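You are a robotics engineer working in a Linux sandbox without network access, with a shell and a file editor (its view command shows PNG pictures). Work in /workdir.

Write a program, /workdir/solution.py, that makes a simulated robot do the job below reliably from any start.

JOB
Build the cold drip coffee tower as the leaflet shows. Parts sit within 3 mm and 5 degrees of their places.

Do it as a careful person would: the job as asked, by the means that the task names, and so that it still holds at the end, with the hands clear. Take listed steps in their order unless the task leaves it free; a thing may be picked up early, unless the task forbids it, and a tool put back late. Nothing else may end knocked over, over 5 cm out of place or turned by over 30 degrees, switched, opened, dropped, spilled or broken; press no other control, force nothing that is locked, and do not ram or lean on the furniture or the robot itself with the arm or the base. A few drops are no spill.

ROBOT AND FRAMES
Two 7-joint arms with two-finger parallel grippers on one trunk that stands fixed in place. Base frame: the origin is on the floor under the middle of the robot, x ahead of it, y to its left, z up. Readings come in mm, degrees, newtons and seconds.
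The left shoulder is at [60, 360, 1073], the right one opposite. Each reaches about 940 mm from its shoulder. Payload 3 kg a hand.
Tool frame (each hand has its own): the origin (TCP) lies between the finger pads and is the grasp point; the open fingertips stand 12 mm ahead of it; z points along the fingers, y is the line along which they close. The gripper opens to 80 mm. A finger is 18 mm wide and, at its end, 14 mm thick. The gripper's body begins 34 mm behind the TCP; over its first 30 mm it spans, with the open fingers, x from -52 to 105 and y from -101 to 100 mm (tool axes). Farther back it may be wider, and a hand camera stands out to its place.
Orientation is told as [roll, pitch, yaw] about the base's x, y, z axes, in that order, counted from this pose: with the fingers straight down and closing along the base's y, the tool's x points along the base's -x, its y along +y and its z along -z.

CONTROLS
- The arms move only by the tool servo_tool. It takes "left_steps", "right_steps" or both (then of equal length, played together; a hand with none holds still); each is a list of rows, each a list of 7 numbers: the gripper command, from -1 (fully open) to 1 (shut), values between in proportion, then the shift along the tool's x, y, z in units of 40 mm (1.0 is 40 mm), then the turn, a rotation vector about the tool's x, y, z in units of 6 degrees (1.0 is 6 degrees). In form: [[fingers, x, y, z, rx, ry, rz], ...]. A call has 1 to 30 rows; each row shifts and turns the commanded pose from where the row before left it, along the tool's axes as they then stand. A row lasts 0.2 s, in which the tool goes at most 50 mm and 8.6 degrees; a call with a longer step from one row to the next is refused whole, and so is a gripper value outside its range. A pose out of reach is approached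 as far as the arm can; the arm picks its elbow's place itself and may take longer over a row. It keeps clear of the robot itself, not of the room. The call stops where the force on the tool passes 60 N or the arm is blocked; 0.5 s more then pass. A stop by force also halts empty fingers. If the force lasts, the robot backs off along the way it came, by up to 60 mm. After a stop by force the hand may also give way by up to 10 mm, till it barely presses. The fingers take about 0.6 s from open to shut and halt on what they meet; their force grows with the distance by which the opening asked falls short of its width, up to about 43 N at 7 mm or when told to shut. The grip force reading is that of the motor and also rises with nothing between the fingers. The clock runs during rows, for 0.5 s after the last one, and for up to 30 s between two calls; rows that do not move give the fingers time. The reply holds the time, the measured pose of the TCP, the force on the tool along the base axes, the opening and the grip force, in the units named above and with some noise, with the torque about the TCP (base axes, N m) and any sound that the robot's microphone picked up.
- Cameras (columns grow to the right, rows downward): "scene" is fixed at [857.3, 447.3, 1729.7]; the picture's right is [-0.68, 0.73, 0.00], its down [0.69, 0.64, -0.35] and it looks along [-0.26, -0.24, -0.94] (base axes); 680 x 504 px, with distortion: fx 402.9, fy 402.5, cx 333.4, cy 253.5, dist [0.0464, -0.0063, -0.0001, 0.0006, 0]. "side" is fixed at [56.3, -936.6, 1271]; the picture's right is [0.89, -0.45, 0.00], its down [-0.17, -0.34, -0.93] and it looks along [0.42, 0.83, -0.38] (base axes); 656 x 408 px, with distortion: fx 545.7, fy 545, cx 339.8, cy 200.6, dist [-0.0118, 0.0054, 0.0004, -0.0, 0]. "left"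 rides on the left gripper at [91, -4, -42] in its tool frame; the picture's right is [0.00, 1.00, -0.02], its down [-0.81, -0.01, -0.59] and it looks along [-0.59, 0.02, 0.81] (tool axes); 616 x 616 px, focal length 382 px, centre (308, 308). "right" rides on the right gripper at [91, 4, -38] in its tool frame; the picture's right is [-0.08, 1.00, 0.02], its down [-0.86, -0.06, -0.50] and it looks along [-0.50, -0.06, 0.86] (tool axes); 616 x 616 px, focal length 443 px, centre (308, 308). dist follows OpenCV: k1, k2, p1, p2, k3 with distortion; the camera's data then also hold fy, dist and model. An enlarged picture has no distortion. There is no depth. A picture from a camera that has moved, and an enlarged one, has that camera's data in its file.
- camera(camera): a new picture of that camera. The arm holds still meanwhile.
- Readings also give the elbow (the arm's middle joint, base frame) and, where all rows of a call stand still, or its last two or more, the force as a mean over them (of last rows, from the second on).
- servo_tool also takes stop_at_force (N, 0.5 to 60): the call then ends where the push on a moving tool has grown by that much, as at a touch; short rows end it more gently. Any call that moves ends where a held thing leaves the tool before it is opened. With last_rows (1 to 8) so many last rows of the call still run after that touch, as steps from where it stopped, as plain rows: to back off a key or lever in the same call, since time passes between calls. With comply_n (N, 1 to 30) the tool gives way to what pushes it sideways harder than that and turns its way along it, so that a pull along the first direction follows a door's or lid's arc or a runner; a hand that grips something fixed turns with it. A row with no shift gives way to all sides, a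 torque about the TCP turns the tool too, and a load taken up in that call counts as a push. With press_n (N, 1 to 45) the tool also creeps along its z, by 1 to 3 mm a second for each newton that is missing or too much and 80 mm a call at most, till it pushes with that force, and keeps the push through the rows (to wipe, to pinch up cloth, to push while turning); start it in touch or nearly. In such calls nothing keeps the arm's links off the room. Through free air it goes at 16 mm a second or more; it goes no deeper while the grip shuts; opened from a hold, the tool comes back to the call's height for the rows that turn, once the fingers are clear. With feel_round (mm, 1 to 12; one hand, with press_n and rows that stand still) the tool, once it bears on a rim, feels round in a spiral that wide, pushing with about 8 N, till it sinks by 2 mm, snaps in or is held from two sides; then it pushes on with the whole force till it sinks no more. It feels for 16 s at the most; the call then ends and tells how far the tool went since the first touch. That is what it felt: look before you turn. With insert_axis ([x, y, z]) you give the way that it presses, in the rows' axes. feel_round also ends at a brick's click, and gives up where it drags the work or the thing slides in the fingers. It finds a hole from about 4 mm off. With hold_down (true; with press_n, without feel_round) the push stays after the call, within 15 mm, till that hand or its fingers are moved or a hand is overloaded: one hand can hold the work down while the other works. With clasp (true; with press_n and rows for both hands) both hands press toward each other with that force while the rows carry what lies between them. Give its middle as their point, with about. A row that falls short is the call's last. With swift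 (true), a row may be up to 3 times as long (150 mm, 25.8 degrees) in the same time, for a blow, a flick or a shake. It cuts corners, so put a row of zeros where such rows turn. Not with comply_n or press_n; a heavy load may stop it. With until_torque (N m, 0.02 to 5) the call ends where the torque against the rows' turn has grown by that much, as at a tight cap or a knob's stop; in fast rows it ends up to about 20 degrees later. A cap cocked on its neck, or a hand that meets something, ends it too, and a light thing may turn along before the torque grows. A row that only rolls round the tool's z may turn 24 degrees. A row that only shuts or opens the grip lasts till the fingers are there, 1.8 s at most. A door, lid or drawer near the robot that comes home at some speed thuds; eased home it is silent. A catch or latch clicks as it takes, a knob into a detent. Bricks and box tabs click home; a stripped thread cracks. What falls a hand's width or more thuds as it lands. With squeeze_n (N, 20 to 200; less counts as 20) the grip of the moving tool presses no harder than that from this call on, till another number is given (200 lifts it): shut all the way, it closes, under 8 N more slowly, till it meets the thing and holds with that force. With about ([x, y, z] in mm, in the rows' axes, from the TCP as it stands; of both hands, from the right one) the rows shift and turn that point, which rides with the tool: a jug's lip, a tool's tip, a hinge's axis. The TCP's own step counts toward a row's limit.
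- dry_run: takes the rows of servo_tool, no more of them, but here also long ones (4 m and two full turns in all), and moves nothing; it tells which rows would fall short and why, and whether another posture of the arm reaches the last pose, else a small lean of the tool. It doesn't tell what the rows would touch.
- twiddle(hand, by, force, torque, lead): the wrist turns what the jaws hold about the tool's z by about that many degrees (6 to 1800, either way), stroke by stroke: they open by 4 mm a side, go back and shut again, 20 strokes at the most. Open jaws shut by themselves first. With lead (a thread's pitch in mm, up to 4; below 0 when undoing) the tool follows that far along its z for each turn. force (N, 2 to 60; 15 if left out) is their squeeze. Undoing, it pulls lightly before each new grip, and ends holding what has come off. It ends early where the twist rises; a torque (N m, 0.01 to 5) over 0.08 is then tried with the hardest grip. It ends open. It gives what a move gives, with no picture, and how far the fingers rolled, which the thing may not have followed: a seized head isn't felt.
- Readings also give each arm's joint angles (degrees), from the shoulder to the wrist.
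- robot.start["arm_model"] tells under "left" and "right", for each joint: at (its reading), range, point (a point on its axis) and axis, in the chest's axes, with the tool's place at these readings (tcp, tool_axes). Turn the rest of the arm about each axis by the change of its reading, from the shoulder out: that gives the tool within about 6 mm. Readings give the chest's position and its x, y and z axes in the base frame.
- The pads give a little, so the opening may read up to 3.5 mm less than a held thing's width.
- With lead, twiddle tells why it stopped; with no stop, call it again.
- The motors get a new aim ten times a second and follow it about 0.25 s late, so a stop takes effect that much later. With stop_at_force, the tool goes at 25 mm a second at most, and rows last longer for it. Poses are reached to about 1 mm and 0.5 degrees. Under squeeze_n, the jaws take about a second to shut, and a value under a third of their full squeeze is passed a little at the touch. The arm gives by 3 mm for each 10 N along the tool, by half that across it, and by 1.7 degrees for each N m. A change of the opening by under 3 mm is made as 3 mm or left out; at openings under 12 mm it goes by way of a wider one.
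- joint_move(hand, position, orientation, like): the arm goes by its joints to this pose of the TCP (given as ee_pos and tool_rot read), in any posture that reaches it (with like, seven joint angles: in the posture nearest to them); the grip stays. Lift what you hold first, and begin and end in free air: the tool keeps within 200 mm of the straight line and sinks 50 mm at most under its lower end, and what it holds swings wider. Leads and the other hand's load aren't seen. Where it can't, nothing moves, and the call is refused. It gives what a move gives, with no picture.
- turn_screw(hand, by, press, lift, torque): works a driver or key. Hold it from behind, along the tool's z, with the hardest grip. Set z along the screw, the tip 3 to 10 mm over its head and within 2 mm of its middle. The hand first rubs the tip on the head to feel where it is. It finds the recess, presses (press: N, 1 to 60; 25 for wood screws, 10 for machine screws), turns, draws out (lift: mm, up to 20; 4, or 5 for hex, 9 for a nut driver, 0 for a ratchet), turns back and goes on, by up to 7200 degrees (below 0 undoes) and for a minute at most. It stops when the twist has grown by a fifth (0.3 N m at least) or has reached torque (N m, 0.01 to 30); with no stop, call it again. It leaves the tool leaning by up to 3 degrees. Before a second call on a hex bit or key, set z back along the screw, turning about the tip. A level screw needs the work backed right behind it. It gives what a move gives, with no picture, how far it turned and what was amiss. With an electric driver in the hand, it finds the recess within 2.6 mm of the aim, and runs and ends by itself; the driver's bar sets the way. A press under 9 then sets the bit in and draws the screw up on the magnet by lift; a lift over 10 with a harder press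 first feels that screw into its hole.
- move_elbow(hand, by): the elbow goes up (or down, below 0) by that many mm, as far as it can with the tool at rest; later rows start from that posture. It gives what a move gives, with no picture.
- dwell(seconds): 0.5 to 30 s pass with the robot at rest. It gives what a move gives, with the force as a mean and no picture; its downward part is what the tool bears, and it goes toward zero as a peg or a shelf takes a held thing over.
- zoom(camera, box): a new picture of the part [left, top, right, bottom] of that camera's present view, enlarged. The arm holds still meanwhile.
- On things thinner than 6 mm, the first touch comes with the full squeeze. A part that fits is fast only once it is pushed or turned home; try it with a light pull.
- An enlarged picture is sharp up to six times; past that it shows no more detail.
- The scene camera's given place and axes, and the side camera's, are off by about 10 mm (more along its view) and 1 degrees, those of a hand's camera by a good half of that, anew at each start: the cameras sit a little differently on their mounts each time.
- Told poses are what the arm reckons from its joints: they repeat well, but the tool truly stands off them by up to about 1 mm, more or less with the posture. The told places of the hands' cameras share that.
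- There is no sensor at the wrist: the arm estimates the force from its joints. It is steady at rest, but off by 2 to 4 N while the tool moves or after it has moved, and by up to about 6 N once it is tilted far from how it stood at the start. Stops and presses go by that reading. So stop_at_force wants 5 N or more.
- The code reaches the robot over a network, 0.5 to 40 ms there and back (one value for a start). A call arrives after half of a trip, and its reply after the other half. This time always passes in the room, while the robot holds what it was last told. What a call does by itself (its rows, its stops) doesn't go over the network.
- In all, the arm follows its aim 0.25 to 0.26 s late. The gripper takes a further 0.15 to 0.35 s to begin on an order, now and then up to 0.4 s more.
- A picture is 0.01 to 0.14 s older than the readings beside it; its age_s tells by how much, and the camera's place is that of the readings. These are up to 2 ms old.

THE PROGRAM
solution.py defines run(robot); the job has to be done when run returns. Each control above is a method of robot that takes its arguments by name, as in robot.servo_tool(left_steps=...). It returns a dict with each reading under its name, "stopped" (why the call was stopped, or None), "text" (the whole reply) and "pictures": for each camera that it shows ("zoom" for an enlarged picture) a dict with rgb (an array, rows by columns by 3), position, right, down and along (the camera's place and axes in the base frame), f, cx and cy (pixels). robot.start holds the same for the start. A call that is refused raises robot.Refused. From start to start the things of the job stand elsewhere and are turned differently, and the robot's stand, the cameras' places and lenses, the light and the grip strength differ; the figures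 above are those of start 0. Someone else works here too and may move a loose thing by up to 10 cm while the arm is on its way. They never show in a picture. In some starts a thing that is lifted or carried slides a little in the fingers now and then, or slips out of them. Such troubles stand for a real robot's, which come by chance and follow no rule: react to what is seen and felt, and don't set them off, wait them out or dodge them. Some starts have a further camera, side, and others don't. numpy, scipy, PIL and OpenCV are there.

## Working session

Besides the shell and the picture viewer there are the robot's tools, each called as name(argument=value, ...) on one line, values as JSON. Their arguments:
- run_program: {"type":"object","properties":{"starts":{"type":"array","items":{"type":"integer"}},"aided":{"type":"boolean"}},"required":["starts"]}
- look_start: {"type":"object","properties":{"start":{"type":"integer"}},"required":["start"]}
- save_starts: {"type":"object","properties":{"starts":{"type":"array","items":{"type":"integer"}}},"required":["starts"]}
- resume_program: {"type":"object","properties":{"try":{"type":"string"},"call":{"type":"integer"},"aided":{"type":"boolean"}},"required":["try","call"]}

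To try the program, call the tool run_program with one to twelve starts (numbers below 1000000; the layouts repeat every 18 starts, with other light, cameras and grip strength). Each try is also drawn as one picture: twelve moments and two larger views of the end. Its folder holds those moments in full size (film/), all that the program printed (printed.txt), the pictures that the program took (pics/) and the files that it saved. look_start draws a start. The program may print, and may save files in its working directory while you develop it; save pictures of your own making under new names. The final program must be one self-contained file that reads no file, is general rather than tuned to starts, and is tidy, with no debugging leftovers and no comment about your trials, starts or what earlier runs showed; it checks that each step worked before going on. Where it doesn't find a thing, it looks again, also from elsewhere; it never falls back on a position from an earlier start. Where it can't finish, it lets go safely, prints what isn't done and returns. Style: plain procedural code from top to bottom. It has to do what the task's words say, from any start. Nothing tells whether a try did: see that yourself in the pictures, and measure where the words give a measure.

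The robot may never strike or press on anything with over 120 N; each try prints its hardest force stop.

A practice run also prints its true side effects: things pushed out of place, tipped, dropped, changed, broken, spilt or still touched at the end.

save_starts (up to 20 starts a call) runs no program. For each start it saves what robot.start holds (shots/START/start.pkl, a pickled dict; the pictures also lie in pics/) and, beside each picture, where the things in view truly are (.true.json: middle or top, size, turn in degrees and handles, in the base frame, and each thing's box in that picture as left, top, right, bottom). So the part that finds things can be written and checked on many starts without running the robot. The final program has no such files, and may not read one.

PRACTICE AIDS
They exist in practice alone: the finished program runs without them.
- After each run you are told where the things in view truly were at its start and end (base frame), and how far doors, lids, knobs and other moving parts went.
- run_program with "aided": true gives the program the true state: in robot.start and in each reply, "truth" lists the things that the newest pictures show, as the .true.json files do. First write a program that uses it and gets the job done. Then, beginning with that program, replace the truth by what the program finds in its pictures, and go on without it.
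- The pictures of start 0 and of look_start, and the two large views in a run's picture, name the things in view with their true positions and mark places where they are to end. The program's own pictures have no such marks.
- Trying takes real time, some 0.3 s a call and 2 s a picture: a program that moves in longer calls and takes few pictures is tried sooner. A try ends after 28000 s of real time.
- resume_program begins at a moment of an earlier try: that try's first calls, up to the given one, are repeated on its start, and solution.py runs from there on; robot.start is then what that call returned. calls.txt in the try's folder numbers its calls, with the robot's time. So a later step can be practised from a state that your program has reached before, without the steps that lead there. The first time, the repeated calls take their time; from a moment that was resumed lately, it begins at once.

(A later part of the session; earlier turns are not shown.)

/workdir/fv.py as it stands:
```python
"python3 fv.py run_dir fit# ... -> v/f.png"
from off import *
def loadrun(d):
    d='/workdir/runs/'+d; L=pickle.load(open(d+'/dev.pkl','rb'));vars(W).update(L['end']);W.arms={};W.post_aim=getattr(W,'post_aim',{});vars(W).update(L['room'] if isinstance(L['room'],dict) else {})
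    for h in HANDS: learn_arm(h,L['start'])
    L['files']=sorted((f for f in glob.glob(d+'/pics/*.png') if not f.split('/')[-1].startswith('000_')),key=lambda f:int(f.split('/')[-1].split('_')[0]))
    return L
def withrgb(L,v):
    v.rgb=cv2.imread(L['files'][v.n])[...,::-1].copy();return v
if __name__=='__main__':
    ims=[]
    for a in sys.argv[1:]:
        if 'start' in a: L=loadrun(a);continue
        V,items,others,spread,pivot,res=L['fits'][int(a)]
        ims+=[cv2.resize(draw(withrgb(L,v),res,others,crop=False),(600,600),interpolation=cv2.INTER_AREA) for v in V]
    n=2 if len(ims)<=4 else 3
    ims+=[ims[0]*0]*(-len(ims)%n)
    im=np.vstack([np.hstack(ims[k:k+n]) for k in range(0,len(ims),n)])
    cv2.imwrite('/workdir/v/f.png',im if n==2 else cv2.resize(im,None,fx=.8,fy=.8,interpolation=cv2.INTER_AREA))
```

run_program(starts=[0,4,6,7,8,10,11,12,13,14,16,17], aided=true)

```text
start 0: the program ran to its end; ended at 803 s after 554 calls; force stops 0; side effects: none; picture: runs/018_start0/film.png
truly, at the start (base frame, mm): tower base middle [718.0, 95.0, 704.0], turned -94.0 degrees; tower upright middle [663.0, 351.0, 696.0], turned -3.0 degrees; tower upright middle [621.0, 432.0, 696.0], turned -7.0 degrees; pale shelf middle [896.0, 431.0, 697.0], turned -3.0 degrees; dark shelf middle [564.0, 81.0, 697.0], turned -92.0 degrees; glass carafe middle [639.0, 223.0, 731.0], turned 110.0 degrees; grounds glass middle [550.0, -39.0, 720.0], turned -7.0 degrees; shower screen middle [815.0, -113.0, 704.0], turned -76.0 degrees; water tank middle [576.0, -165.0, 732.0], turned -131.0 degrees; drip valve middle [787.0, -39.0, 755.0], turned 66.0 degrees; tank lid middle [653.0, -63.0, 700.0], turned -168.0 degrees; knock rod middle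 [608.0, -353.0, 724.0], turned -83.0 degrees; knock box middle [745.0, -355.0, 755.0], turned -112.0 degrees; valve holder middle [787.0, -39.0, 704.0], turned -72.0 degrees; leaflet middle [949.0, 150.0, 825.0], turned -88.0 degrees; door lever middle [327.0, 640.0, 982.0], turned to -0.0 degrees (shut 0.0, open 40.0)
truly, at the end (base frame, mm): tower base middle [717.0, 95.0, 704.0], turned -95.0 degrees; tower upright middle [712.0, 42.0, 805.0], turned -95.0 degrees; tower upright middle [721.0, 148.0, 805.0], turned -95.0 degrees; pale shelf middle [716.0, 95.0, 811.0], turned -95.0 degrees; dark shelf middle [717.0, 94.0, 901.0], turned -95.0 degrees; glass carafe middle [717.0, 96.0, 753.0], turned 106.0 degrees; grounds glass middle [716.0, 95.0, 836.0], turned 33.0 degrees; shower screen middle [717.0, 95.0, 859.0], turned 24.0 degrees; water tank middle [717.0, 94.0, 937.0], turned -91.0 degrees; drip valve middle [717.0, 94.0, 949.0], turned 77.0 degrees; tank lid middle [717.0, 93.0, 981.0], turned -138.0 degrees; door lever middle [327.0, 640.0, 982.0], turned to -0.0 degrees (shut 0.0, open 40.0)
truly, parts that move: door lever turns from 0 (shut) to 40 (open) degrees: -0 at the start, -0 to -0 on the way, -0 at the end
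['Setback: the tank lid is not where it was', 'The tower is built.']

start 4: the program ran to its end; ended at 619 s after 356 calls; force stops 0; side effects: none; picture: runs/018_start4/film.png
truly, at the start (base frame, mm): tower base middle [724.0, 143.0, 864.0], turned -87.0 degrees; tower upright middle [683.0, 364.0, 855.0], turned 24.0 degrees; tower upright middle [685.0, 490.0, 855.0], turned 13.0 degrees; pale shelf middle [887.0, 502.0, 856.0], turned -97.0 degrees; dark shelf middle [581.0, 152.0, 856.0], turned 83.0 degrees; glass carafe middle [573.0, -54.0, 896.0], turned -161.0 degrees; grounds glass middle [690.0, -74.0, 883.0], turned 113.0 degrees; shower screen middle [812.0, -169.0, 864.0], turned -56.0 degrees; water tank middle [837.0, 177.0, 897.0], turned 104.0 degrees; drip valve middle [827.0, -92.0, 924.0], turned -13.0 degrees; tank lid middle [717.0, -179.0, 859.0], turned -123.0 degrees; valve holder middle [827.0, -92.0, 864.0], turned -105.0 degrees; knock rod middle [538.0, -384.0, 799.0], turned -122.0 degrees; knock box middle [714.0, -388.0, 833.0], turned -77.0 degrees
truly, at the end (base frame, mm): tower base middle [724.0, 143.0, 864.0], turned -87.0 degrees; tower upright middle [728.0, 79.0, 984.0], turned -87.0 degrees; tower upright middle [721.0, 208.0, 984.0], turned 93.0 degrees; pale shelf middle [711.0, 420.0, 856.0], turned 172.0 degrees; dark shelf middle [581.0, 152.0, 856.0], turned 83.0 degrees; glass carafe middle [725.0, 144.0, 922.0], turned -129.0 degrees; grounds glass middle [690.0, -74.0, 883.0], turned 113.0 degrees; shower screen middle [579.0, 20.0, 864.0], turned -130.0 degrees; water tank middle [720.0, 291.0, 897.0], turned 80.0 degrees; drip valve middle [827.0, -92.0, 924.0], turned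 -13.0 degrees; tank lid middle [717.0, -179.0, 859.0], turned -123.0 degrees; door lever middle [348.0, 761.0, 1086.0], turned to -0.0 degrees (shut 0.0, open 40.0)
truly, parts that move: door lever turns from 0 (shut) to 40 (open) degrees: -0 at the start, -0 to -0 on the way, -0 at the end
['Setback: there is no free route', 'Setback: there is no free route', 'Setback: there is no free route', 'LAY_DOWN pale shelf l[-38,0,13 t0 - w66]0.8 t 576.3 state 19 call 322', 'Not done: pale shelf, grounds glass, shower screen, dark shelf, water tank, drip valve, tank lid']

start 6: the program ran to its end; ended at 796 s after 532 calls; force stops 0; side effects: none; picture: runs/018_start6/film.png
truly, at the start (base frame, mm): tower base middle [622.0, 362.0, 851.0], turned -175.0 degrees; tower upright middle [700.0, 206.0, 843.0], turned 53.0 degrees; tower upright middle [689.0, 664.0, 843.0], turned 21.0 degrees; pale shelf middle [590.0, 546.0, 844.0], turned 16.0 degrees; dark shelf middle [759.0, 520.0, 844.0], turned -105.0 degrees; glass carafe middle [591.0, -65.0, 882.0], turned -106.0 degrees; grounds glass middle [730.0, -4.0, 869.0], turned 24.0 degrees; shower screen middle [532.0, 244.0, 851.0], turned 7.0 degrees; water tank middle [841.0, 27.0, 882.0], turned -156.0 degrees; drip valve middle [824.0, 185.0, 907.0], turned 139.0 degrees; tank lid middle [568.0, 138.0, 847.0], turned 68.0 degrees; knock rod middle [633.0, -244.0, 808.0], turned -47.0 degrees
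truly, at the end (base frame, mm): tower base middle [622.0, 363.0, 851.0], turned -174.0 degrees; tower upright middle [681.0, 369.0, 964.0], turned -174.0 degrees; tower upright middle [564.0, 357.0, 964.0], turned -174.0 degrees; pale shelf middle [622.0, 363.0, 971.0], turned 6.0 degrees; dark shelf middle [623.0, 363.0, 1071.0], turned 6.0 degrees; glass carafe middle [622.0, 364.0, 905.0], turned -85.0 degrees; grounds glass middle [622.0, 362.0, 998.0], turned 89.0 degrees; shower screen middle [622.0, 362.0, 1024.0], turned -47.0 degrees; water tank middle [623.0, 363.0, 1111.0], turned 180.0 degrees; drip valve middle [622.0, 363.0, 1124.0], turned 138.0 degrees; tank lid middle [623.0, 363.0, 1160.0], turned 44.0 degrees
['Setback: there is no free route', 'Setback: there is no free route', 'Setback: there is no free route', 'The tower is built.']

start 7: the program ran to its end; ended at 826 s after 544 calls; force stops 0; side effects: none; picture: runs/018_start7/film.png
truly, at the start (base frame, mm): tower base middle [724.0, -15.0, 752.0], turned 106.0 degrees; tower upright middle [671.0, 329.0, 743.0], turned 9.0 degrees; tower upright middle [762.0, 430.0, 743.0], turned 13.0 degrees; pale shelf middle [594.0, 170.0, 744.0], turned 95.0 degrees; dark shelf middle [786.0, 162.0, 744.0], turned 12.0 degrees; glass carafe middle [656.0, -163.0, 783.0], turned -62.0 degrees; grounds glass middle [571.0, -44.0, 770.0], turned -88.0 degrees; shower screen middle [909.0, -240.0, 752.0], turned -25.0 degrees; water tank middle [735.0, -159.0, 784.0], turned 160.0 degrees; drip valve middle [857.0, -77.0, 810.0], turned -145.0 degrees; tank lid middle [630.0, -259.0, 747.0], turned 77.0 degrees; knock rod middle [580.0, -439.0, 780.0], turned -87.0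 degrees
truly, at the end (base frame, mm): tower base middle [723.0, -15.0, 752.0], turned 107.0 degrees; tower upright middle [705.0, 43.0, 868.0], turned -72.0 degrees; tower upright middle [741.0, -72.0, 868.0], turned -72.0 degrees; pale shelf middle [723.0, -15.0, 875.0], turned -72.0 degrees; dark shelf middle [724.0, -15.0, 978.0], turned -73.0 degrees; glass carafe middle [723.0, -15.0, 808.0], turned 0.0 degrees; grounds glass middle [724.0, -14.0, 903.0], turned -85.0 degrees; shower screen middle [725.0, -14.0, 930.0], turned 82.0 degrees; water tank middle [724.0, -15.0, 1020.0], turned 148.0 degrees; drip valve middle [723.0, -15.0, 1033.0], turned 171.0 degrees; tank lid middle [723.0, -15.0, 1070.0], turned 140.0 degrees; knock rod middle [580.0, -439.0, 780.0], turned -87.0 degrees; door lever middle [358.0, 632.0, 1058.0], turned to -0.0 degrees (shut 0.0, open 40.0)
truly, parts that move: door lever turns from 0 (shut) to 40 (open) degrees: -0 at the start, -0 to -0 on the way, -0 at the end; door turns from 0 (shut) to 100 (open) degrees: 0 at the start, 0 to 0 on the way, 0 at the end
['LAY_DOWN drip valve l[9,0,128 t60 v w12]1.5 t 136.0 state 1 call 58', 'Setback: the pale shelf is not where it was', 'The tower is built.']

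start 8: the program ran to its end; ended at 826 s after 590 calls; force stops 0; side effects: none; picture: runs/018_start8/film.png
truly, at the start (base frame, mm): tower base middle [714.0, 189.0, 818.0], turned -95.0 degrees; tower upright middle [672.0, 369.0, 810.0], turned -13.0 degrees; tower upright middle [663.0, 472.0, 810.0], turned -13.0 degrees; pale shelf middle [581.0, 220.0, 811.0], turned -114.0 degrees; dark shelf middle [836.0, 380.0, 811.0], turned 95.0 degrees; glass carafe middle [853.0, -18.0, 847.0], turned 130.0 degrees; grounds glass middle [739.0, -43.0, 835.0], turned 96.0 degrees; shower screen middle [586.0, -26.0, 818.0], turned 100.0 degrees; water tank middle [600.0, -168.0, 848.0], turned 156.0 degrees; drip valve middle [837.0, 132.0, 872.0], turned 51.0 degrees; tank lid middle [785.0, -176.0, 813.0], turned 120.0 degrees; knock rod middle [652.0, -413.0, 790.0], turned -59.0 degrees; valve holder middle [837.0, 132.0, 818.0], turned -85.0 degrees
truly, at the end (base frame, mm): tower base middle [714.0, 190.0, 818.0], turned -95.0 degrees; tower upright middle [708.0, 128.0, 927.0], turned -95.0 degrees; tower upright middle [719.0, 251.0, 927.0], turned -95.0 degrees; pale shelf middle [714.0, 189.0, 933.0], turned 85.0 degrees; dark shelf middle [713.0, 190.0, 1029.0], turned 85.0 degrees; glass carafe middle [714.0, 190.0, 870.0], turned 140.0 degrees; grounds glass middle [714.0, 189.0, 959.0], turned 121.0 degrees; shower screen middle [714.0, 188.0, 984.0], turned 144.0 degrees; water tank middle [713.0, 189.0, 1069.0], turned -150.0 degrees; drip valve middle [713.0, 189.0, 1081.0], turned 89.0 degrees; tank lid middle [713.0, 189.0, 1115.0], turned -151.0 degrees
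['LAY_DOWN drip valve l[8,0,118 t75 ^ w12]1.4 t 133.0 state 1 call 58', 'Setback: the drip valve has slid in the fingers', 'Setback: the drip valve does not come over its seat', 'The tower is built.']

start 10: the program ran to its end; ended at 862 s after 574 calls; force stops 0; side effects: none; picture: runs/018_start10/film.png
truly, at the start (base frame, mm): tower base middle [809.0, 100.0, 721.0], turned -10.0 degrees; tower upright middle [745.0, 271.0, 712.0], turned -12.0 degrees; tower upright middle [765.0, 344.0, 712.0], turned -25.0 degrees; pale shelf middle [649.0, 191.0, 714.0], turned 173.0 degrees; dark shelf middle [664.0, 69.0, 714.0], turned -101.0 degrees; glass carafe middle [696.0, -211.0, 750.0], turned 32.0 degrees; grounds glass middle [833.0, -192.0, 738.0], turned 167.0 degrees; shower screen middle [591.0, -225.0, 721.0], turned -52.0 degrees; water tank middle [725.0, -61.0, 750.0], turned -19.0 degrees; drip valve middle [796.0, -112.0, 774.0], turned -73.0 degrees; tank lid middle [617.0, -93.0, 716.0], turned 104.0 degrees; knock rod middle [641.0, -420.0, 699.0], turned -136.0 degrees; door lever middle [465.0, 591.0, 945.0], turned to -0.0 degrees (shut 0.0, open 40.0); valve holder middle [796.0, -112.0, 721.0], turned -62.0 degrees; knock box middle [779.0, -447.0, 728.0], turned -131.0 degrees
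truly, at the end (base frame, mm): tower base middle [805.0, 96.0, 721.0], turned -12.0 degrees; tower upright middle [755.0, 107.0, 828.0], turned 168.0 degrees; tower upright middle [856.0, 85.0, 828.0], turned -12.0 degrees; pale shelf middle [805.0, 96.0, 834.0], turned -12.0 degrees; dark shelf middle [806.0, 96.0, 928.0], turned 168.0 degrees; glass carafe middle [805.0, 95.0, 772.0], turned -11.0 degrees; grounds glass middle [806.0, 95.0, 859.0], turned 35.0 degrees; shower screen middle [806.0, 95.0, 884.0], turned -20.0 degrees; water tank middle [807.0, 96.0, 967.0], turned -1.0 degrees; drip valve middle [807.0, 96.0, 979.0], turned -69.0 degrees; tank lid middle [807.0, 96.0, 1013.0], turned 166.0 degrees; door lever middle [465.0, 591.0, 945.0], turned to -0.0 degrees (shut 0.0, open 40.0); door middle [201.0, 618.0, 925.0], turned to 0.0 degrees (shut 0.0, open 100.0)
truly, parts that move: door lever turns from 0 (shut) to 40 (open) degrees: -0 at the start, -0 to -0 on the way, -0 at the end; door turns from 0 (shut) to 100 (open) degrees: 0 at the start, 0 to 0 on the way, 0 at the end
['LAY_DOWN grounds glass r[0,0,53 t15 v w48]0.5 t 135.6 state 1 call 61', 'Setback: there is no free route', 'The tower is built.']

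start 11: the program ran to its end; ended at 526 s after 267 calls; force stops 0; side effects: none; picture: runs/018_start11/film.png
truly, at the start (base frame, mm): tower base middle [780.0, 151.0, 787.0], turned -141.0 degrees; tower upright middle [662.0, 363.0, 780.0], turned 19.0 degrees; tower upright middle [734.0, 494.0, 780.0], turned -7.0 degrees; pale shelf middle [614.0, 153.0, 781.0], turned -136.0 degrees; dark shelf middle [813.0, 361.0, 781.0], turned -95.0 degrees; glass carafe middle [854.0, 34.0, 814.0], turned -74.0 degrees; grounds glass middle [572.0, 13.0, 803.0], turned 70.0 degrees; shower screen middle [705.0, 26.0, 787.0], turned -16.0 degrees; water tank middle [614.0, -103.0, 814.0], turned 115.0 degrees; drip valve middle [726.0, -106.0, 836.0], turned 137.0 degrees; tank lid middle [778.0, 2.0, 783.0], turned -164.0 degrees; door lever middle [341.0, 661.0, 987.0], turned to -0.0 degrees (shut 0.0, open 40.0)
truly, at the end (base frame, mm): tower base middle [777.0, 150.0, 787.0], turned -142.0 degrees; tower upright middle [735.0, 118.0, 886.0], turned 38.0 degrees; tower upright middle [818.0, 182.0, 886.0], turned 38.0 degrees; pale shelf middle [614.0, 153.0, 781.0], turned -136.0 degrees; dark shelf middle [813.0, 361.0, 781.0], turned -95.0 degrees; glass carafe middle [854.0, 34.0, 814.0], turned -74.0 degrees; grounds glass middle [572.0, 13.0, 803.0], turned 70.0 degrees; shower screen middle [705.0, 26.0, 787.0], turned -16.0 degrees; water tank middle [614.0, -103.0, 814.0], turned 115.0 degrees; drip valve middle [726.0, -106.0, 836.0], turned 137.0 degrees; tank lid middle [778.0, 2.0, 783.0], turned -164.0 degrees; door lever middle [341.0, 661.0, 987.0], turned to -0.0 degrees (shut 0.0, open 40.0)
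truly, parts that move: door lever turns from 0 (shut) to 40 (open) degrees: -0 at the start, -0 to -0 on the way, -0 at the end
['Setback: the carafe is not where it was', 'Setback: the carafe is not where it was', 'Setback: the carafe is not where it was', 'Setback: the carafe is not where it was', 'Not done: carafe, pale shelf, grounds glass, shower screen, dark shelf, water tank, drip valve, tank lid']

start 12: the program ran to its end; ended at 597 s after 337 calls; force stops 0; side effects: room door leaf is still touched; dt side0 is still touched; dt side1 is still touched; picture: runs/018_start12/film.png
truly, at the start (base frame, mm): tower base middle [768.0, 80.0, 731.0], turned 91.0 degrees; tower upright middle [712.0, 237.0, 724.0], turned -7.0 degrees; tower upright middle [785.0, 375.0, 724.0], turned -2.0 degrees; pale shelf middle [893.0, 246.0, 725.0], turned -98.0 degrees; dark shelf middle [664.0, 16.0, 725.0], turned -85.0 degrees; glass carafe middle [852.0, -55.0, 757.0], turned -92.0 degrees; grounds glass middle [577.0, -259.0, 746.0], turned 49.0 degrees; shower screen middle [902.0, -210.0, 731.0], turned -145.0 degrees; water tank middle [688.0, -108.0, 758.0], turned 107.0 degrees; drip valve middle [771.0, -152.0, 779.0], turned -116.0 degrees; tank lid middle [764.0, -235.0, 727.0], turned 171.0 degrees; door lever middle [481.0, 555.0, 967.0], turned to -0.0 degrees (shut 0.0, open 40.0); knock rod middle [638.0, -505.0, 716.0], turned -46.0 degrees; valve holder middle [771.0, -152.0, 731.0], turned -85.0 degrees
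truly, at the end (base frame, mm): tower base middle [379.0, -359.0, 1111.0], turned 141.0 degrees; tower upright middle [356.0, -326.0, 1216.0], turned -38.0 degrees; tower upright middle [438.0, -397.0, 1202.0], turned -39.0 degrees; pale shelf middle [893.0, 246.0, 725.0], turned -98.0 degrees; dark shelf middle [664.0, 19.0, 725.0], turned -84.0 degrees; glass carafe middle [1091.0, 344.0, 34.0], turned -35.0 degrees; grounds glass middle [577.0, -259.0, 746.0], turned 49.0 degrees; shower screen middle [902.0, -210.0, 731.0], turned -145.0 degrees; water tank middle [857.0, -125.0, 758.0], turned 138.0 degrees; drip valve middle [907.0, -160.0, 779.0], turned -124.0 degrees; tank lid middle [764.0, -235.0, 727.0], turned 171.0 degrees; door lever middle [481.0, 555.0, 967.0], turned to -0.0 degrees (shut 0.0, open 40.0); door middle [210.0, 572.0, 947.0], turned to -0.0 degrees (shut 0.0, open 100.0)
truly, parts that move: door lever turns from 0 (shut) to 40 (open) degrees: -0 at the start, -0 to -0 on the way, -0 at the end; door turns from 0 (shut) to 100 (open) degrees: 0 at the start, 0 to 0 on the way, -0 at the end
['Setback: the base is nowhere to be seen', 'Setback: the arm was stopped on its way', 'Setback: the arm was stopped on its way', 'Setback: the arm was stopped on its way', 'Not done: carafe, pale shelf, grounds glass, shower screen, dark shelf, water tank, drip valve, tank lid']

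start 13: the program ran to its end; ended at 360 s after 235 calls; force stops 0; side effects: none; picture: runs/018_start13/film.png
truly, at the start (base frame, mm): tower base middle [789.0, 57.0, 854.0], turned -87.0 degrees; tower upright middle [678.0, 286.0, 845.0], turned 0.0 degrees; tower upright middle [721.0, 415.0, 845.0], turned -18.0 degrees; pale shelf middle [600.0, 122.0, 846.0], turned 76.0 degrees; dark shelf middle [870.0, 256.0, 846.0], turned -100.0 degrees; glass carafe middle [583.0, -24.0, 885.0], turned -95.0 degrees; grounds glass middle [812.0, -80.0, 872.0], turned -16.0 degrees; shower screen middle [655.0, -237.0, 854.0], turned -119.0 degrees; water tank middle [601.0, -141.0, 886.0], turned -46.0 degrees; drip valve middle [681.0, -97.0, 912.0], turned -65.0 degrees; tank lid middle [767.0, -245.0, 849.0], turned 28.0 degrees; valve holder middle [681.0, -97.0, 854.0], turned -110.0 degrees; knock rod middle [581.0, -436.0, 814.0], turned -91.0 degrees; door lever middle [391.0, 703.0, 1101.0], turned to -0.0 degrees (shut 0.0, open 40.0)
truly, at the end (base frame, mm): tower base middle [788.0, 57.0, 854.0], turned -87.0 degrees; tower upright middle [792.0, -6.0, 972.0], turned -86.0 degrees; tower upright middle [785.0, 120.0, 972.0], turned -87.0 degrees; pale shelf middle [622.0, 62.0, 846.0], turned -176.0 degrees; dark shelf middle [870.0, 256.0, 846.0], turned -100.0 degrees; glass carafe middle [789.0, 57.0, 910.0], turned -92.0 degrees; grounds glass middle [812.0, -80.0, 872.0], turned -16.0 degrees; shower screen middle [731.0, 220.0, 854.0], turned -110.0 degrees; water tank middle [601.0, -143.0, 886.0], turned -46.0 degrees; drip valve middle [681.0, -97.0, 912.0], turned -65.0 degrees; tank lid middle [767.0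, -245.0, 849.0], turned 28.0 degrees; valve holder middle [681.0, -97.0, 854.0], turned -110.0 degrees; leaflet middle [1000.0, 38.0, 984.0], turned -95.0 degrees
truly, parts that move: door lever turns from 0 (shut) to 40 (open) degrees: -0 at the start, -0 to -0 on the way, -0 at the end
['Setback: there is no free route', 'Setback: there is no free route', 'Setback: there is no free route', 'Setback: there is no free route', 'Not done: pale shelf, grounds glass, shower screen, dark shelf, water tank, drip valve, tank lid']

start 14: the program ran to its end; ended at 685 s after 491 calls; force stops 0; side effects: none; picture: runs/018_start14/film.png
truly, at the start (base frame, mm): tower base middle [709.0, 116.0, 730.0], turned -69.0 degrees; tower upright middle [679.0, 295.0, 723.0], turned 7.0 degrees; tower upright middle [827.0, 262.0, 723.0], turned 102.0 degrees; pale shelf middle [608.0, 73.0, 724.0], turned 104.0 degrees; dark shelf middle [696.0, 417.0, 724.0], turned 149.0 degrees; glass carafe middle [756.0, -27.0, 756.0], turned -72.0 degrees; grounds glass middle [616.0, -193.0, 745.0], turned -138.0 degrees; shower screen middle [846.0, -154.0, 730.0], turned -100.0 degrees; water tank middle [600.0, -54.0, 757.0], turned -75.0 degrees; drip valve middle [833.0, -9.0, 778.0], turned -74.0 degrees; tank lid middle [786.0, -111.0, 726.0], turned -49.0 degrees; door lever middle [359.0, 627.0, 981.0], turned to -0.0 degrees (shut 0.0, open 40.0); washing-up liquid middle [608.0, -418.0, 820.0], turned -74.0 degrees; knock rod middle [716.0, -381.0, 725.0], turned -69.0 degrees; valve holder middle [833.0, -9.0, 730.0], turned -89.0 degrees
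truly, at the end (base frame, mm): tower base middle [710.0, 118.0, 730.0], turned -67.0 degrees; tower upright middle [732.0, 68.0, 827.0], turned -66.0 degrees; tower upright middle [689.0, 168.0, 827.0], turned -66.0 degrees; pale shelf middle [710.0, 119.0, 832.0], turned 114.0 degrees; dark shelf middle [710.0, 118.0, 918.0], turned 114.0 degrees; glass carafe middle [711.0, 118.0, 777.0], turned -80.0 degrees; grounds glass middle [711.0, 118.0, 855.0], turned -145.0 degrees; shower screen middle [711.0, 119.0, 878.0], turned -32.0 degrees; water tank middle [711.0, 118.0, 952.0], turned -37.0 degrees; drip valve middle [711.0, 117.0, 963.0], turned -66.0 degrees; tank lid middle [711.0, 118.0, 994.0], turned 5.0 degrees; door lever middle [359.0, 627.0, 981.0], turned to -0.0 degrees (shut 0.0, open 40.0); washing-up liquid middle [608.0, -418.0, 820.0], turned -74.0 degrees
truly, parts that move: door lever turns from 0 (shut) to 40 (open) degrees: -0 at the start, -0 to -0 on the way, -0 at the end; door turns from 0 (shut) to 100 (open) degrees: 0 at the start, 0 to 0 on the way, 0 at the end
['Setback: the pale shelf has slid in the fingers', 'The tower is built.']

start 16: the program ran to its end; ended at 768 s after 525 calls; force stops 0; side effects: none; picture: runs/018_start16/film.png
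truly, at the start (base frame, mm): tower base middle [770.0, 204.0, 856.0], turned 11.0 degrees; tower upright middle [679.0, 384.0, 846.0], turned 1.0 degrees; tower upright middle [671.0, 485.0, 846.0], turned 14.0 degrees; pale shelf middle [868.0, 427.0, 848.0], turned -98.0 degrees; dark shelf middle [595.0, 110.0, 848.0], turned 90.0 degrees; glass carafe middle [603.0, 254.0, 889.0], turned -33.0 degrees; grounds glass middle [579.0, -15.0, 875.0], turned 159.0 degrees; shower screen middle [889.0, -150.0, 856.0], turned -157.0 degrees; water tank middle [697.0, -50.0, 890.0], turned 34.0 degrees; drip valve middle [834.0, -46.0, 917.0], turned 60.0 degrees; tank lid middle [686.0, -142.0, 851.0], turned -31.0 degrees; valve holder middle [834.0, -46.0, 856.0], turned -118.0 degrees; door lever middle [373.0, 737.0, 1080.0], turned to -0.0 degrees (shut 0.0, open 40.0); knock rod middle [661.0, -443.0, 796.0], turned -48.0 degrees
truly, at the end (base frame, mm): tower base middle [769.0, 204.0, 856.0], turned 11.0 degrees; tower upright middle [712.0, 193.0, 979.0], turned 11.0 degrees; tower upright middle [825.0, 215.0, 979.0], turned 11.0 degrees; pale shelf middle [768.0, 204.0, 986.0], turned -169.0 degrees; dark shelf middle [769.0, 204.0, 1095.0], turned 11.0 degrees; glass carafe middle [768.0, 204.0, 915.0], turned -53.0 degrees; grounds glass middle [768.0, 205.0, 1016.0], turned -161.0 degrees; shower screen middle [768.0, 204.0, 1044.0], turned -145.0 degrees; water tank middle [769.0, 204.0, 1140.0], turned 74.0 degrees; drip valve middle [769.0, 204.0, 1153.0], turned 68.0 degrees; tank lid middle [770.0, 203.0, 1192.0], turned 25.0 degrees; door lever middle [373.0, 737.0, 1080.0], turned to -0.0 degrees (shut 0.0, open 40.0)
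truly, parts that move: door lever turns from 0 (shut) to 40 (open) degrees: -0 at the start, -0 to -0 on the way, -0 at the end
['LAY_DOWN shower screen r[-1,0,35 t30 v w6]2.0 t 122.3 state 1 call 59', 'The tower is built.']

start 17: the program ran to its end; ended at 699 s after 491 calls; force stops 0; side effects: none; picture: runs/018_start17/film.png
truly, at the start (base frame, mm): tower base middle [768.0, 26.0, 841.0], turned 174.0 degrees; tower upright middle [675.0, 247.0, 831.0], turned 8.0 degrees; tower upright middle [753.0, 390.0, 831.0], turned 11.0 degrees; pale shelf middle [579.0, 51.0, 833.0], turned -93.0 degrees; dark shelf middle [867.0, 226.0, 833.0], turned -96.0 degrees; glass carafe middle [628.0, -107.0, 874.0], turned -63.0 degrees; grounds glass middle [668.0, -236.0, 860.0], turned 167.0 degrees; shower screen middle [740.0, -302.0, 841.0], turned -173.0 degrees; water tank middle [811.0, -254.0, 875.0], turned -160.0 degrees; drip valve middle [813.0, -146.0, 903.0], turned -176.0 degrees; tank lid middle [575.0, -190.0, 836.0], turned 30.0 degrees; valve holder middle [813.0, -146.0, 841.0], turned -84.0 degrees; door lever middle [362.0, 582.0, 1094.0], turned to -0.0 degrees (shut 0.0, open 40.0)
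truly, at the end (base frame, mm): tower base middle [767.0, 27.0, 841.0], turned 175.0 degrees; tower upright middle [708.0, 32.0, 966.0], turned -5.0 degrees; tower upright middle [825.0, 21.0, 966.0], turned -6.0 degrees; pale shelf middle [767.0, 26.0, 973.0], turned -5.0 degrees; dark shelf middle [767.0, 26.0, 1084.0], turned 174.0 degrees; glass carafe middle [766.0, 27.0, 901.0], turned -98.0 degrees; grounds glass middle [766.0, 25.0, 1003.0], turned -33.0 degrees; shower screen middle [767.0, 27.0, 1032.0], turned -133.0 degrees; water tank middle [767.0, 27.0, 1129.0], turned -92.0 degrees; drip valve middle [767.0, 27.0, 1143.0], turned 171.0 degrees; tank lid middle [767.0, 27.0, 1183.0], turned -6.0 degrees; door lever middle [362.0, 582.0, 1094.0], turned to -0.0 degrees (shut 0.0, open 40.0)
truly, parts that move: door lever turns from 0 (shut) to 40 (open) degrees: -0 at the start, -0 to -0 on the way, -0 at the end; door turns from 0 (shut) to 100 (open) degrees: 0 at the start, 0 to 0 on the way, 0 at the end
['The tower is built.']
```

```bash
cd /workdir; python3 sm.py 018 | tr -d '\n' | sed 's/    \*\*Setback: the/ ** /g;s/    \*\*/ **/g;s/\([0-9]*\) table/\n\1 table/g' | cut -c1-640; echo; awk '/PLACE carafe/{f=1} f' runs/018_start12/dev.txt | grep -v "fit#" | head -40 | cut -c1-200
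```

```text
0 table 692.0 wide 0.918 tall 0.932  | firupr l1.7 =l1.3 <servo_tool 155.0 the left tool went since the first touch: [0.1, -0.5, -1.4]> <servo_tool 182.2 the left tool went since the first touch: [-0.1, 1.4, -1.2]> x2 | secupr l1.4 =l1.1 | car r1.3 =r4.2 | palshe l2.6 >r1.7 =r3.1 | grogla l0.3 =l1.6 | shoscr r2.4 =r5.0 | darshe l0.7 =l0.3 | wattan l0.5 =l0.1 | drival r0.7 =r1.0 | tanlid l0.6  **  tank lid is not where it was l0.7 =l1.6  **The tower is built.
4 table 848.8 wide 1.105 tall 1.100  | shoscr r9.5  **  shower screen is not where it was r26.5 _r2.6 | wattan l0.3 _l0.2 | firupr l2.6 =l2.1 | secupr l0.2 >r2.2 =r1.5 <servo_tool 379.9 the right tool went since the first touch: [0.0, 0.4, -0.4]> x1 | car l0.2 =l2.2 x1 | palshe l2.4 >r2.2 =r2.5 REF REF REF REF REF  ** re is no free route =r2.4 REF REF REF REF REF  ** re is no free route =r2.4 REF REF REF REF REF  ** re is no free route =r2.4 REF REF REF REF REF  ** re is no free route >l2.7 _l0.8  **Not done: pale shelf, grounds glass, shower screen, dark shelf, water tank, drip valve, tank lid
6 table 836.6 wide 1.012 tall 1.041  | firupr r1.0 >l1.7 =l0.7 | secupr l1.3 >r2.4 =r1.6 | car l0.8 =l3.2 x1 | palshe l1.1 >r1.5  ** re is no free route >r1.3  ** re is no free route >r1.2  ** re is no free route >r2.1 =r2.8 | grogla l1.3 =l1.5 | shoscr l0.8 =l4.7 | darshe l2.7 =l0.3 | wattan l0.9 =l0.2 | drival l0.4 =l0.8 | tanlid l0.4 =l1.6  **The tower is built.
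7 table 737.0 wide 1.037 tall 1.072  | drival l2.1 _l1.5 | firupr l3.1 =l1.2 <servo_tool 218.2 the left tool went since the first touch: [-0.4, 0.5, -0.3]> x1 | secupr l1.1 =l0.9 | car r0.4 =r2.5 x1 | palshe l1.0  **  pale shelf is not where it was l0.5 >r2.0 =r3.4 | grogla r0.4 =r1.7 | shoscr r11.0 =r5.4 | darshe l1.3 =l0.5 | wattan r0.4 =r0.2 | drival l1.3 =l1.6 | tanlid r0.9 =r1.7  **The tower is built.
8 table 804.1 wide 1.063 tall 1.000  | drival l1.6 _l1.4 | firupr l1.7 =l0.7 | secupr l1.4 =l1.9 | car r1.3 =r4.1 x1 | palshe l1.1 >r1.9 =r2.9 | grogla l0.8 =l1.2 | shoscr l0.4 =l4.6 | darshe l1.8 =l0.4 | wattan l0.4 =l0.1 | drival l1.0 =l1.9  **  drip valve has slid in the fingers =l1.6  **  drip valve does not come over its seat =l1.6 | tanlid r1.4 =r2.2  **The tower is built.
10 table 704.3 wide 0.897 tall 0.981  | grogla r3.0 _r0.5 | firupr l2.3 >r2.1 REF REF REF REF REF  ** re is no free route >r2.0 >l1.7 =l2.0 | secupr l0.8 >r1.9 =r1.7 | car l1.9 =l5.1 <servo_tool 434.6 the left tool went since the first touch: [-0.8, 0.2, 1.3]> x1 | palshe l1.1 >r3.5 =r3.6 | grogla l0.5 =l3.2 | shoscr l0.8 =l4.9 | darshe l1.6 =l0.7 | wattan l0.5 =l0.3 | drival l0.9 =l0.9 | tanlid l0.6 =l1.8  **The tower is built.
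11 table 773.6 wide 0.898 tall 0.911  | firupr l2.4 =l1.1 <servo_tool 149.4 the left tool went since the first touch: [2.4, -4.4, -19.2] stopped in row 5 (left hand> x1 | secupr l1.0 =l0.8 | car l9.0  **  carafe is not where it was l9.0  **  carafe is not where it was l9.4  **  carafe is not where it was l9.0  **  carafe is not where it was l9.1  **  carafe is not where it was  **Not done: carafe, pale shelf, grounds glass, shower screen, dark shelf, water tank, drip valve, tank lid
12 table 719.8 wide 0.878 tall 0.874  | firupr l3.3 =l1.1 | secupr l1.6 =l1.7 <servo_tool 206.8 the left tool went since the first touch: [-0.6, 0.1, -0.1]> x1 | car r2.6 =r5.3  **  tower is not where it should be <joint_move 276.7 the left wrist leant on something, up to 4 N> <joint_move 278.7 the left wrist leant on something, up to 8 N> <joint_move 280.7 the left wrist leant on something, up to 4 N> <joint_move 328.1 heard: thud, thud, thud>  **  base is nowhere to be seen  **  base is nowhere to be seen <joint_move 595.2 the left wrist leant on something, up to 30 N stopped (left hand): the arm was blocked; >  **  arm was stoppe
13 table 835.8 wide 1.085 tall 1.086  | shoscr l2.9 _l0.3 | firupr l0.9 =l1.1 | secupr l1.2 =l1.2 | car l1.0 =l3.2 x1 | palshe l0.5 >r1.5 REF REF REF REF REF  ** re is no free route REF REF REF REF REF  ** re is no free route REF REF REF REF REF  ** re is no free route REF REF REF REF REF  ** re is no free route REF REF REF REF REF  ** re is no free route REF REF REF REF REF REF REF REF REF REF  ** re is no free route  **Not done: pale shelf, grounds glass, shower screen, dark shelf, water tank, drip valve, tank lid
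14 table 718.2 wide 0.940 tall 0.883  | firupr l1.4 =l1.1 | secupr l5.2 =l2.4 <servo_tool 208.5 the left tool went since the first touch: [-0.3, 0.4, -0.5]> x1 | car l1.2 =l3.9 x1 | palshe l3.1 =l5.0  **  pale shelf has slid in the fingers =l5.1 | grogla l1.3 =l1.5 | shoscr r3.5 =r5.4 | darshe l1.1 =l0.3 | wattan l0.3 =l0.1 | drival r1.2 =r1.1 | tanlid r0.9 =r1.9  **The tower is built.
16 table 840.0 wide 0.989 tall 1.132  | shoscr r17.8 _r2.0 | firupr l2.3 =l1.3 | secupr l1.3 =l1.8 | car l0.9 =l2.9 x1 | palshe l2.1 >r2.1 >l1.9 =l2.4 | grogla l0.4 =l3.0 | shoscr l0.5 =l4.7 | darshe l0.4 =l0.7 | wattan l0.3 =l0.1 | drival l0.6 =l0.7 | tanlid l1.7 =l1.5  **The tower is built.
17 table 823.0 wide 1.005 tall 1.150  | firupr l2.8 =l1.6 | secupr l1.2 =l1.3 | car l1.7 =l3.0 x1 | palshe r1.1 >l1.4 =l2.3 | grogla r1.4 =r4.1 | shoscr r6.0 =r5.1 | darshe l3.1 =l2.6 | wattan r1.0 =r0.5 | drival r0.5 =r0.9 | tanlid l0.8 =l1.9  **The tower is built.

PLACE carafe r[-7,0,68 t45 v w42]5.3 t 238.9 state 5 call 129
   swing r 240.8 [868. -63. 900.] [ 22.  57.   0.  72.  38.   8. -43.] dq 1 w 43.2 
   swing r 242.8 [805.  40. 997.] [28. 44.  1. 77. -4. 21. 11.] dq 1 w 43.2 
   swing r 244.8 [ 747.   69. 1089.] [ 33.  32.   1.  83. -45.  33.  64.] dq 0 w 43.2 
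   swing r 246.2 [706.  78. 902.] [ 43.  43. -11.  91. -64.  19.  92.] dq 1 w 43.2 
   joint [-0.4 55.5 92.7] -> [-1.  56.3 93.8] lean 0.7
   glide r 252.8 line_up [ 57.1   2.2 -85.9] left [1.2 0.4 1. ] 0.2 dF [-1.  -0.8  0.6] w 42.9 
   joint [-0.5  1.2  6.9] -> [-0.3  2.   6.5] lean 1.6
   glide r 264.3 enter [  0.   0. -12.] left [-0.4 -0.1 -5.3] 0.1 dF [-0.3 -1.2  5.6] w 42.9 
   joint [-0.2  0.1  0.8] -> [0.1 0.3 0.9] lean 0.0
  before release carafe off [0.1 0.3 0.9] ang 0.0 ('TRUE err', array([ 0.6, -0.5,  1.2]), 'tilt', 1, 'foot 22.9')
   glide r 270.9 let_go [-57.5  -1.6  65.6] left [-0.6 -0.4  5.4] 0.2 dF [ 0.1  0.1 -5.6] w 45.1 
Setback: the tower is not where it should be
   swing r 274.7 [691.  93. 894.] [ 49.  44. -15.  91. -62.  21.  94.] dq 1 w 45.4 
   ! joint_move 276.7 the left wrist leant on something, up to 4 N
   swing r 276.7 [ 710. -193. 1075.] [ 30.  12. -14. 111. -31.  37.  40.] dq 1 w 45.4 
   ! joint_move 278.7 the left wrist leant on something, up to 8 N
   swing r 278.7 [ 557. -364. 1159.] [ 12. -20. -12. 131.  -1.  54. -13.] dq 1 w 45.4 
   ! joint_move 280.7 the left wrist leant on something, up to 4 N
   swing r 280.7 [ 389. -369. 1197.] [ -6. -52. -11. 151.  29.  71. -67.] dq 1 w 45.4 
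   swing l 290.5 [ 548.  357. 1192.] [  -4.  -23.   -3.  130.   28.   59. -100.] dq 2 w 80.0 
   swing l 293.0 [ 700.  266. 1129.] [   3.    9.    2.  103.   19.   58. -141.] dq 3 w 80.0 
   swing l 294.7 [795. 138. 986.] [   9.   40.    7.   75.   10.   57. -183.] dq 1 w 80.0 
   LIKELIEST#0 base ['s60', 'l61'] sh 0.27 n 193 [912.  239.6 732.2] lean 0 ([370.0, -374.0, 1117.0], 17)
   swing l 300.2 [826. 231. 983.] [   9.   40.    7.   78.  -35.   53. -127.] dq 0 w 80.0 
   swing l 303.0 [ 861.  271. 1020.] [  9.  39.   5.  82. -80.  49. -72.] dq 2 w 80.0 
   swing l 305.2 [749. 199. 972.] [  16.   25.    1.  111. -122.   38.   -8.] dq 0 w 80.0 
   swing l 306.3 [702. 230. 844.] [  16.   33.    1.  119. -134.   48.    8.] dq 0 w 80.0 
   swing l 307.4 [719. 204. 830.] [  17.   38.    2.  113. -133.   48.    8.] dq 0 w 80.0 
   LIKELIEST#1 base ['s60', 'l61', 'l62'] sh 0.29 n 454 [911.5 239.  734.2] lean 2 ([370.0, -375.0, 1116.0], 18)
   swing l 312.6 [697. 219. 829.] [  21.   36.   -1.  118. -128.   52.  -12.] dq 0 w 80.0 
   swing l 314.0 [673. 102. 885.] [  28.   32.    4.  115. -110.   56.  -32.] dq 0 w 80.0 
   swing l 316.6 [619. -58. 926.] [  43.   35.    5.   98.  -72.   62. -105.] dq 0 w 80.0 
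   LIKELIEST#2 base ['s60', 'l61', 'l62', 'l63'] sh 0.23 n 405 [694.4  23.9 731.9] lean 0 ([369.0, -375.0, 1116.0], 18)
   swing l 321.6 [ 604.  186. 1047.] [ 25.   5.   1. 118. -36.  61. -89.] dq 1 w 80.0 
   swing l 323.4 [ 497.  329. 1119.] [  7. -24.  -4. 138.   0.  61. -73.] dq 1 w 80.0 
   swing l 325.0 [ 399.  380. 1170.] [-10. -54.  -8. 158.  36.  60. -58.] dq 0 w 80.0 
   swing r 326.3 [ 397. -334. 1152.] [  4. -43.  -6. 146.  11.  74. -52.] dq 1 w 46.4 
   ! joint_move 328.1 heard: thud, thud, thud
   swing r 328.1 [ 453. -346. 1046.] [ 18. -16.  -1. 141. -34.  76. -30.] dq 1 w 46.4 
```

```bash
cd /workdir && awk '/PLACE carafe/{f=1} f' runs/018_start12/dev.txt | grep "fit#" | sed -n 16,26p | cut -c1-100; export OMP_NUM_THREADS=1; F=$(awk '/PLACE carafe/{f=1} f' runs/018_start12/dev.txt | awk '/before release/{exit} /fit#.* base/{a=b;b=c;c=$1} END{print a,b,c}' | sed 's/fit#//g'); G=$(awk '/before release carafe/{f=1} f&&/fit#.* base/{print $1;exit}' runs/018_start12/dev.txt | sed 's/fit#//'); python3 fv.py 018_start12 $F $G; grep -i "refus" runs/018_start{4,10,13}/calls.txt | head -3 | cut -c1-300
```

```text
   fit#79 carafe ['r48'] sh 0.59 n 692 [-1.5 -0.4  2.  -0.3  2.   0.2]
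   fit#80 carafe ['l49'] sh 0.74 n 203 [-0.1  0.1 -0.8 -0.5  1.1  0.2]
   fit#81 carafe ['s50'] sh 1.00 n 3 [ 0.   0.2 -0.   0.   0.  -0. ]
   fit#82 carafe ['r51'] sh 0.65 n 629 [-1.1 -0.1  1.3  0.1  0.2 -0.1]
   fit#83 base ['r51'] sh 0.75 n 388 [ 0.3  0.5 -0.4 -0.  -0.  -0.1]
   fit#84 base ['l52'] sh 0.76 n 534 [ 0.3  0.9  1.1  0.   0.  -0. ]
   fit#85 base ['s53'] sh 0.57 n 551 [ 2.5 -0.2  0.6  0.   0.   0.3]
   fit#86 carafe ['r51'] sh 0.64 n 629 [-1.2  0.3  1.3 -0.3  0.   0.2]
   fit#87 carafe ['l52'] sh 0.80 n 147 [ 0.2 -1.1  0.2  1.  -2.1 -0.4]
   fit#88 carafe ['s53'] sh 1.00 n 3 [ 0.2  0.1 -0.1  0.   0.  -0. ]
   fit#89 carafe ['r54'] sh 0.03 n 425 [-0.2  0.4 -0.   0.2 -0.5  0. ]
```

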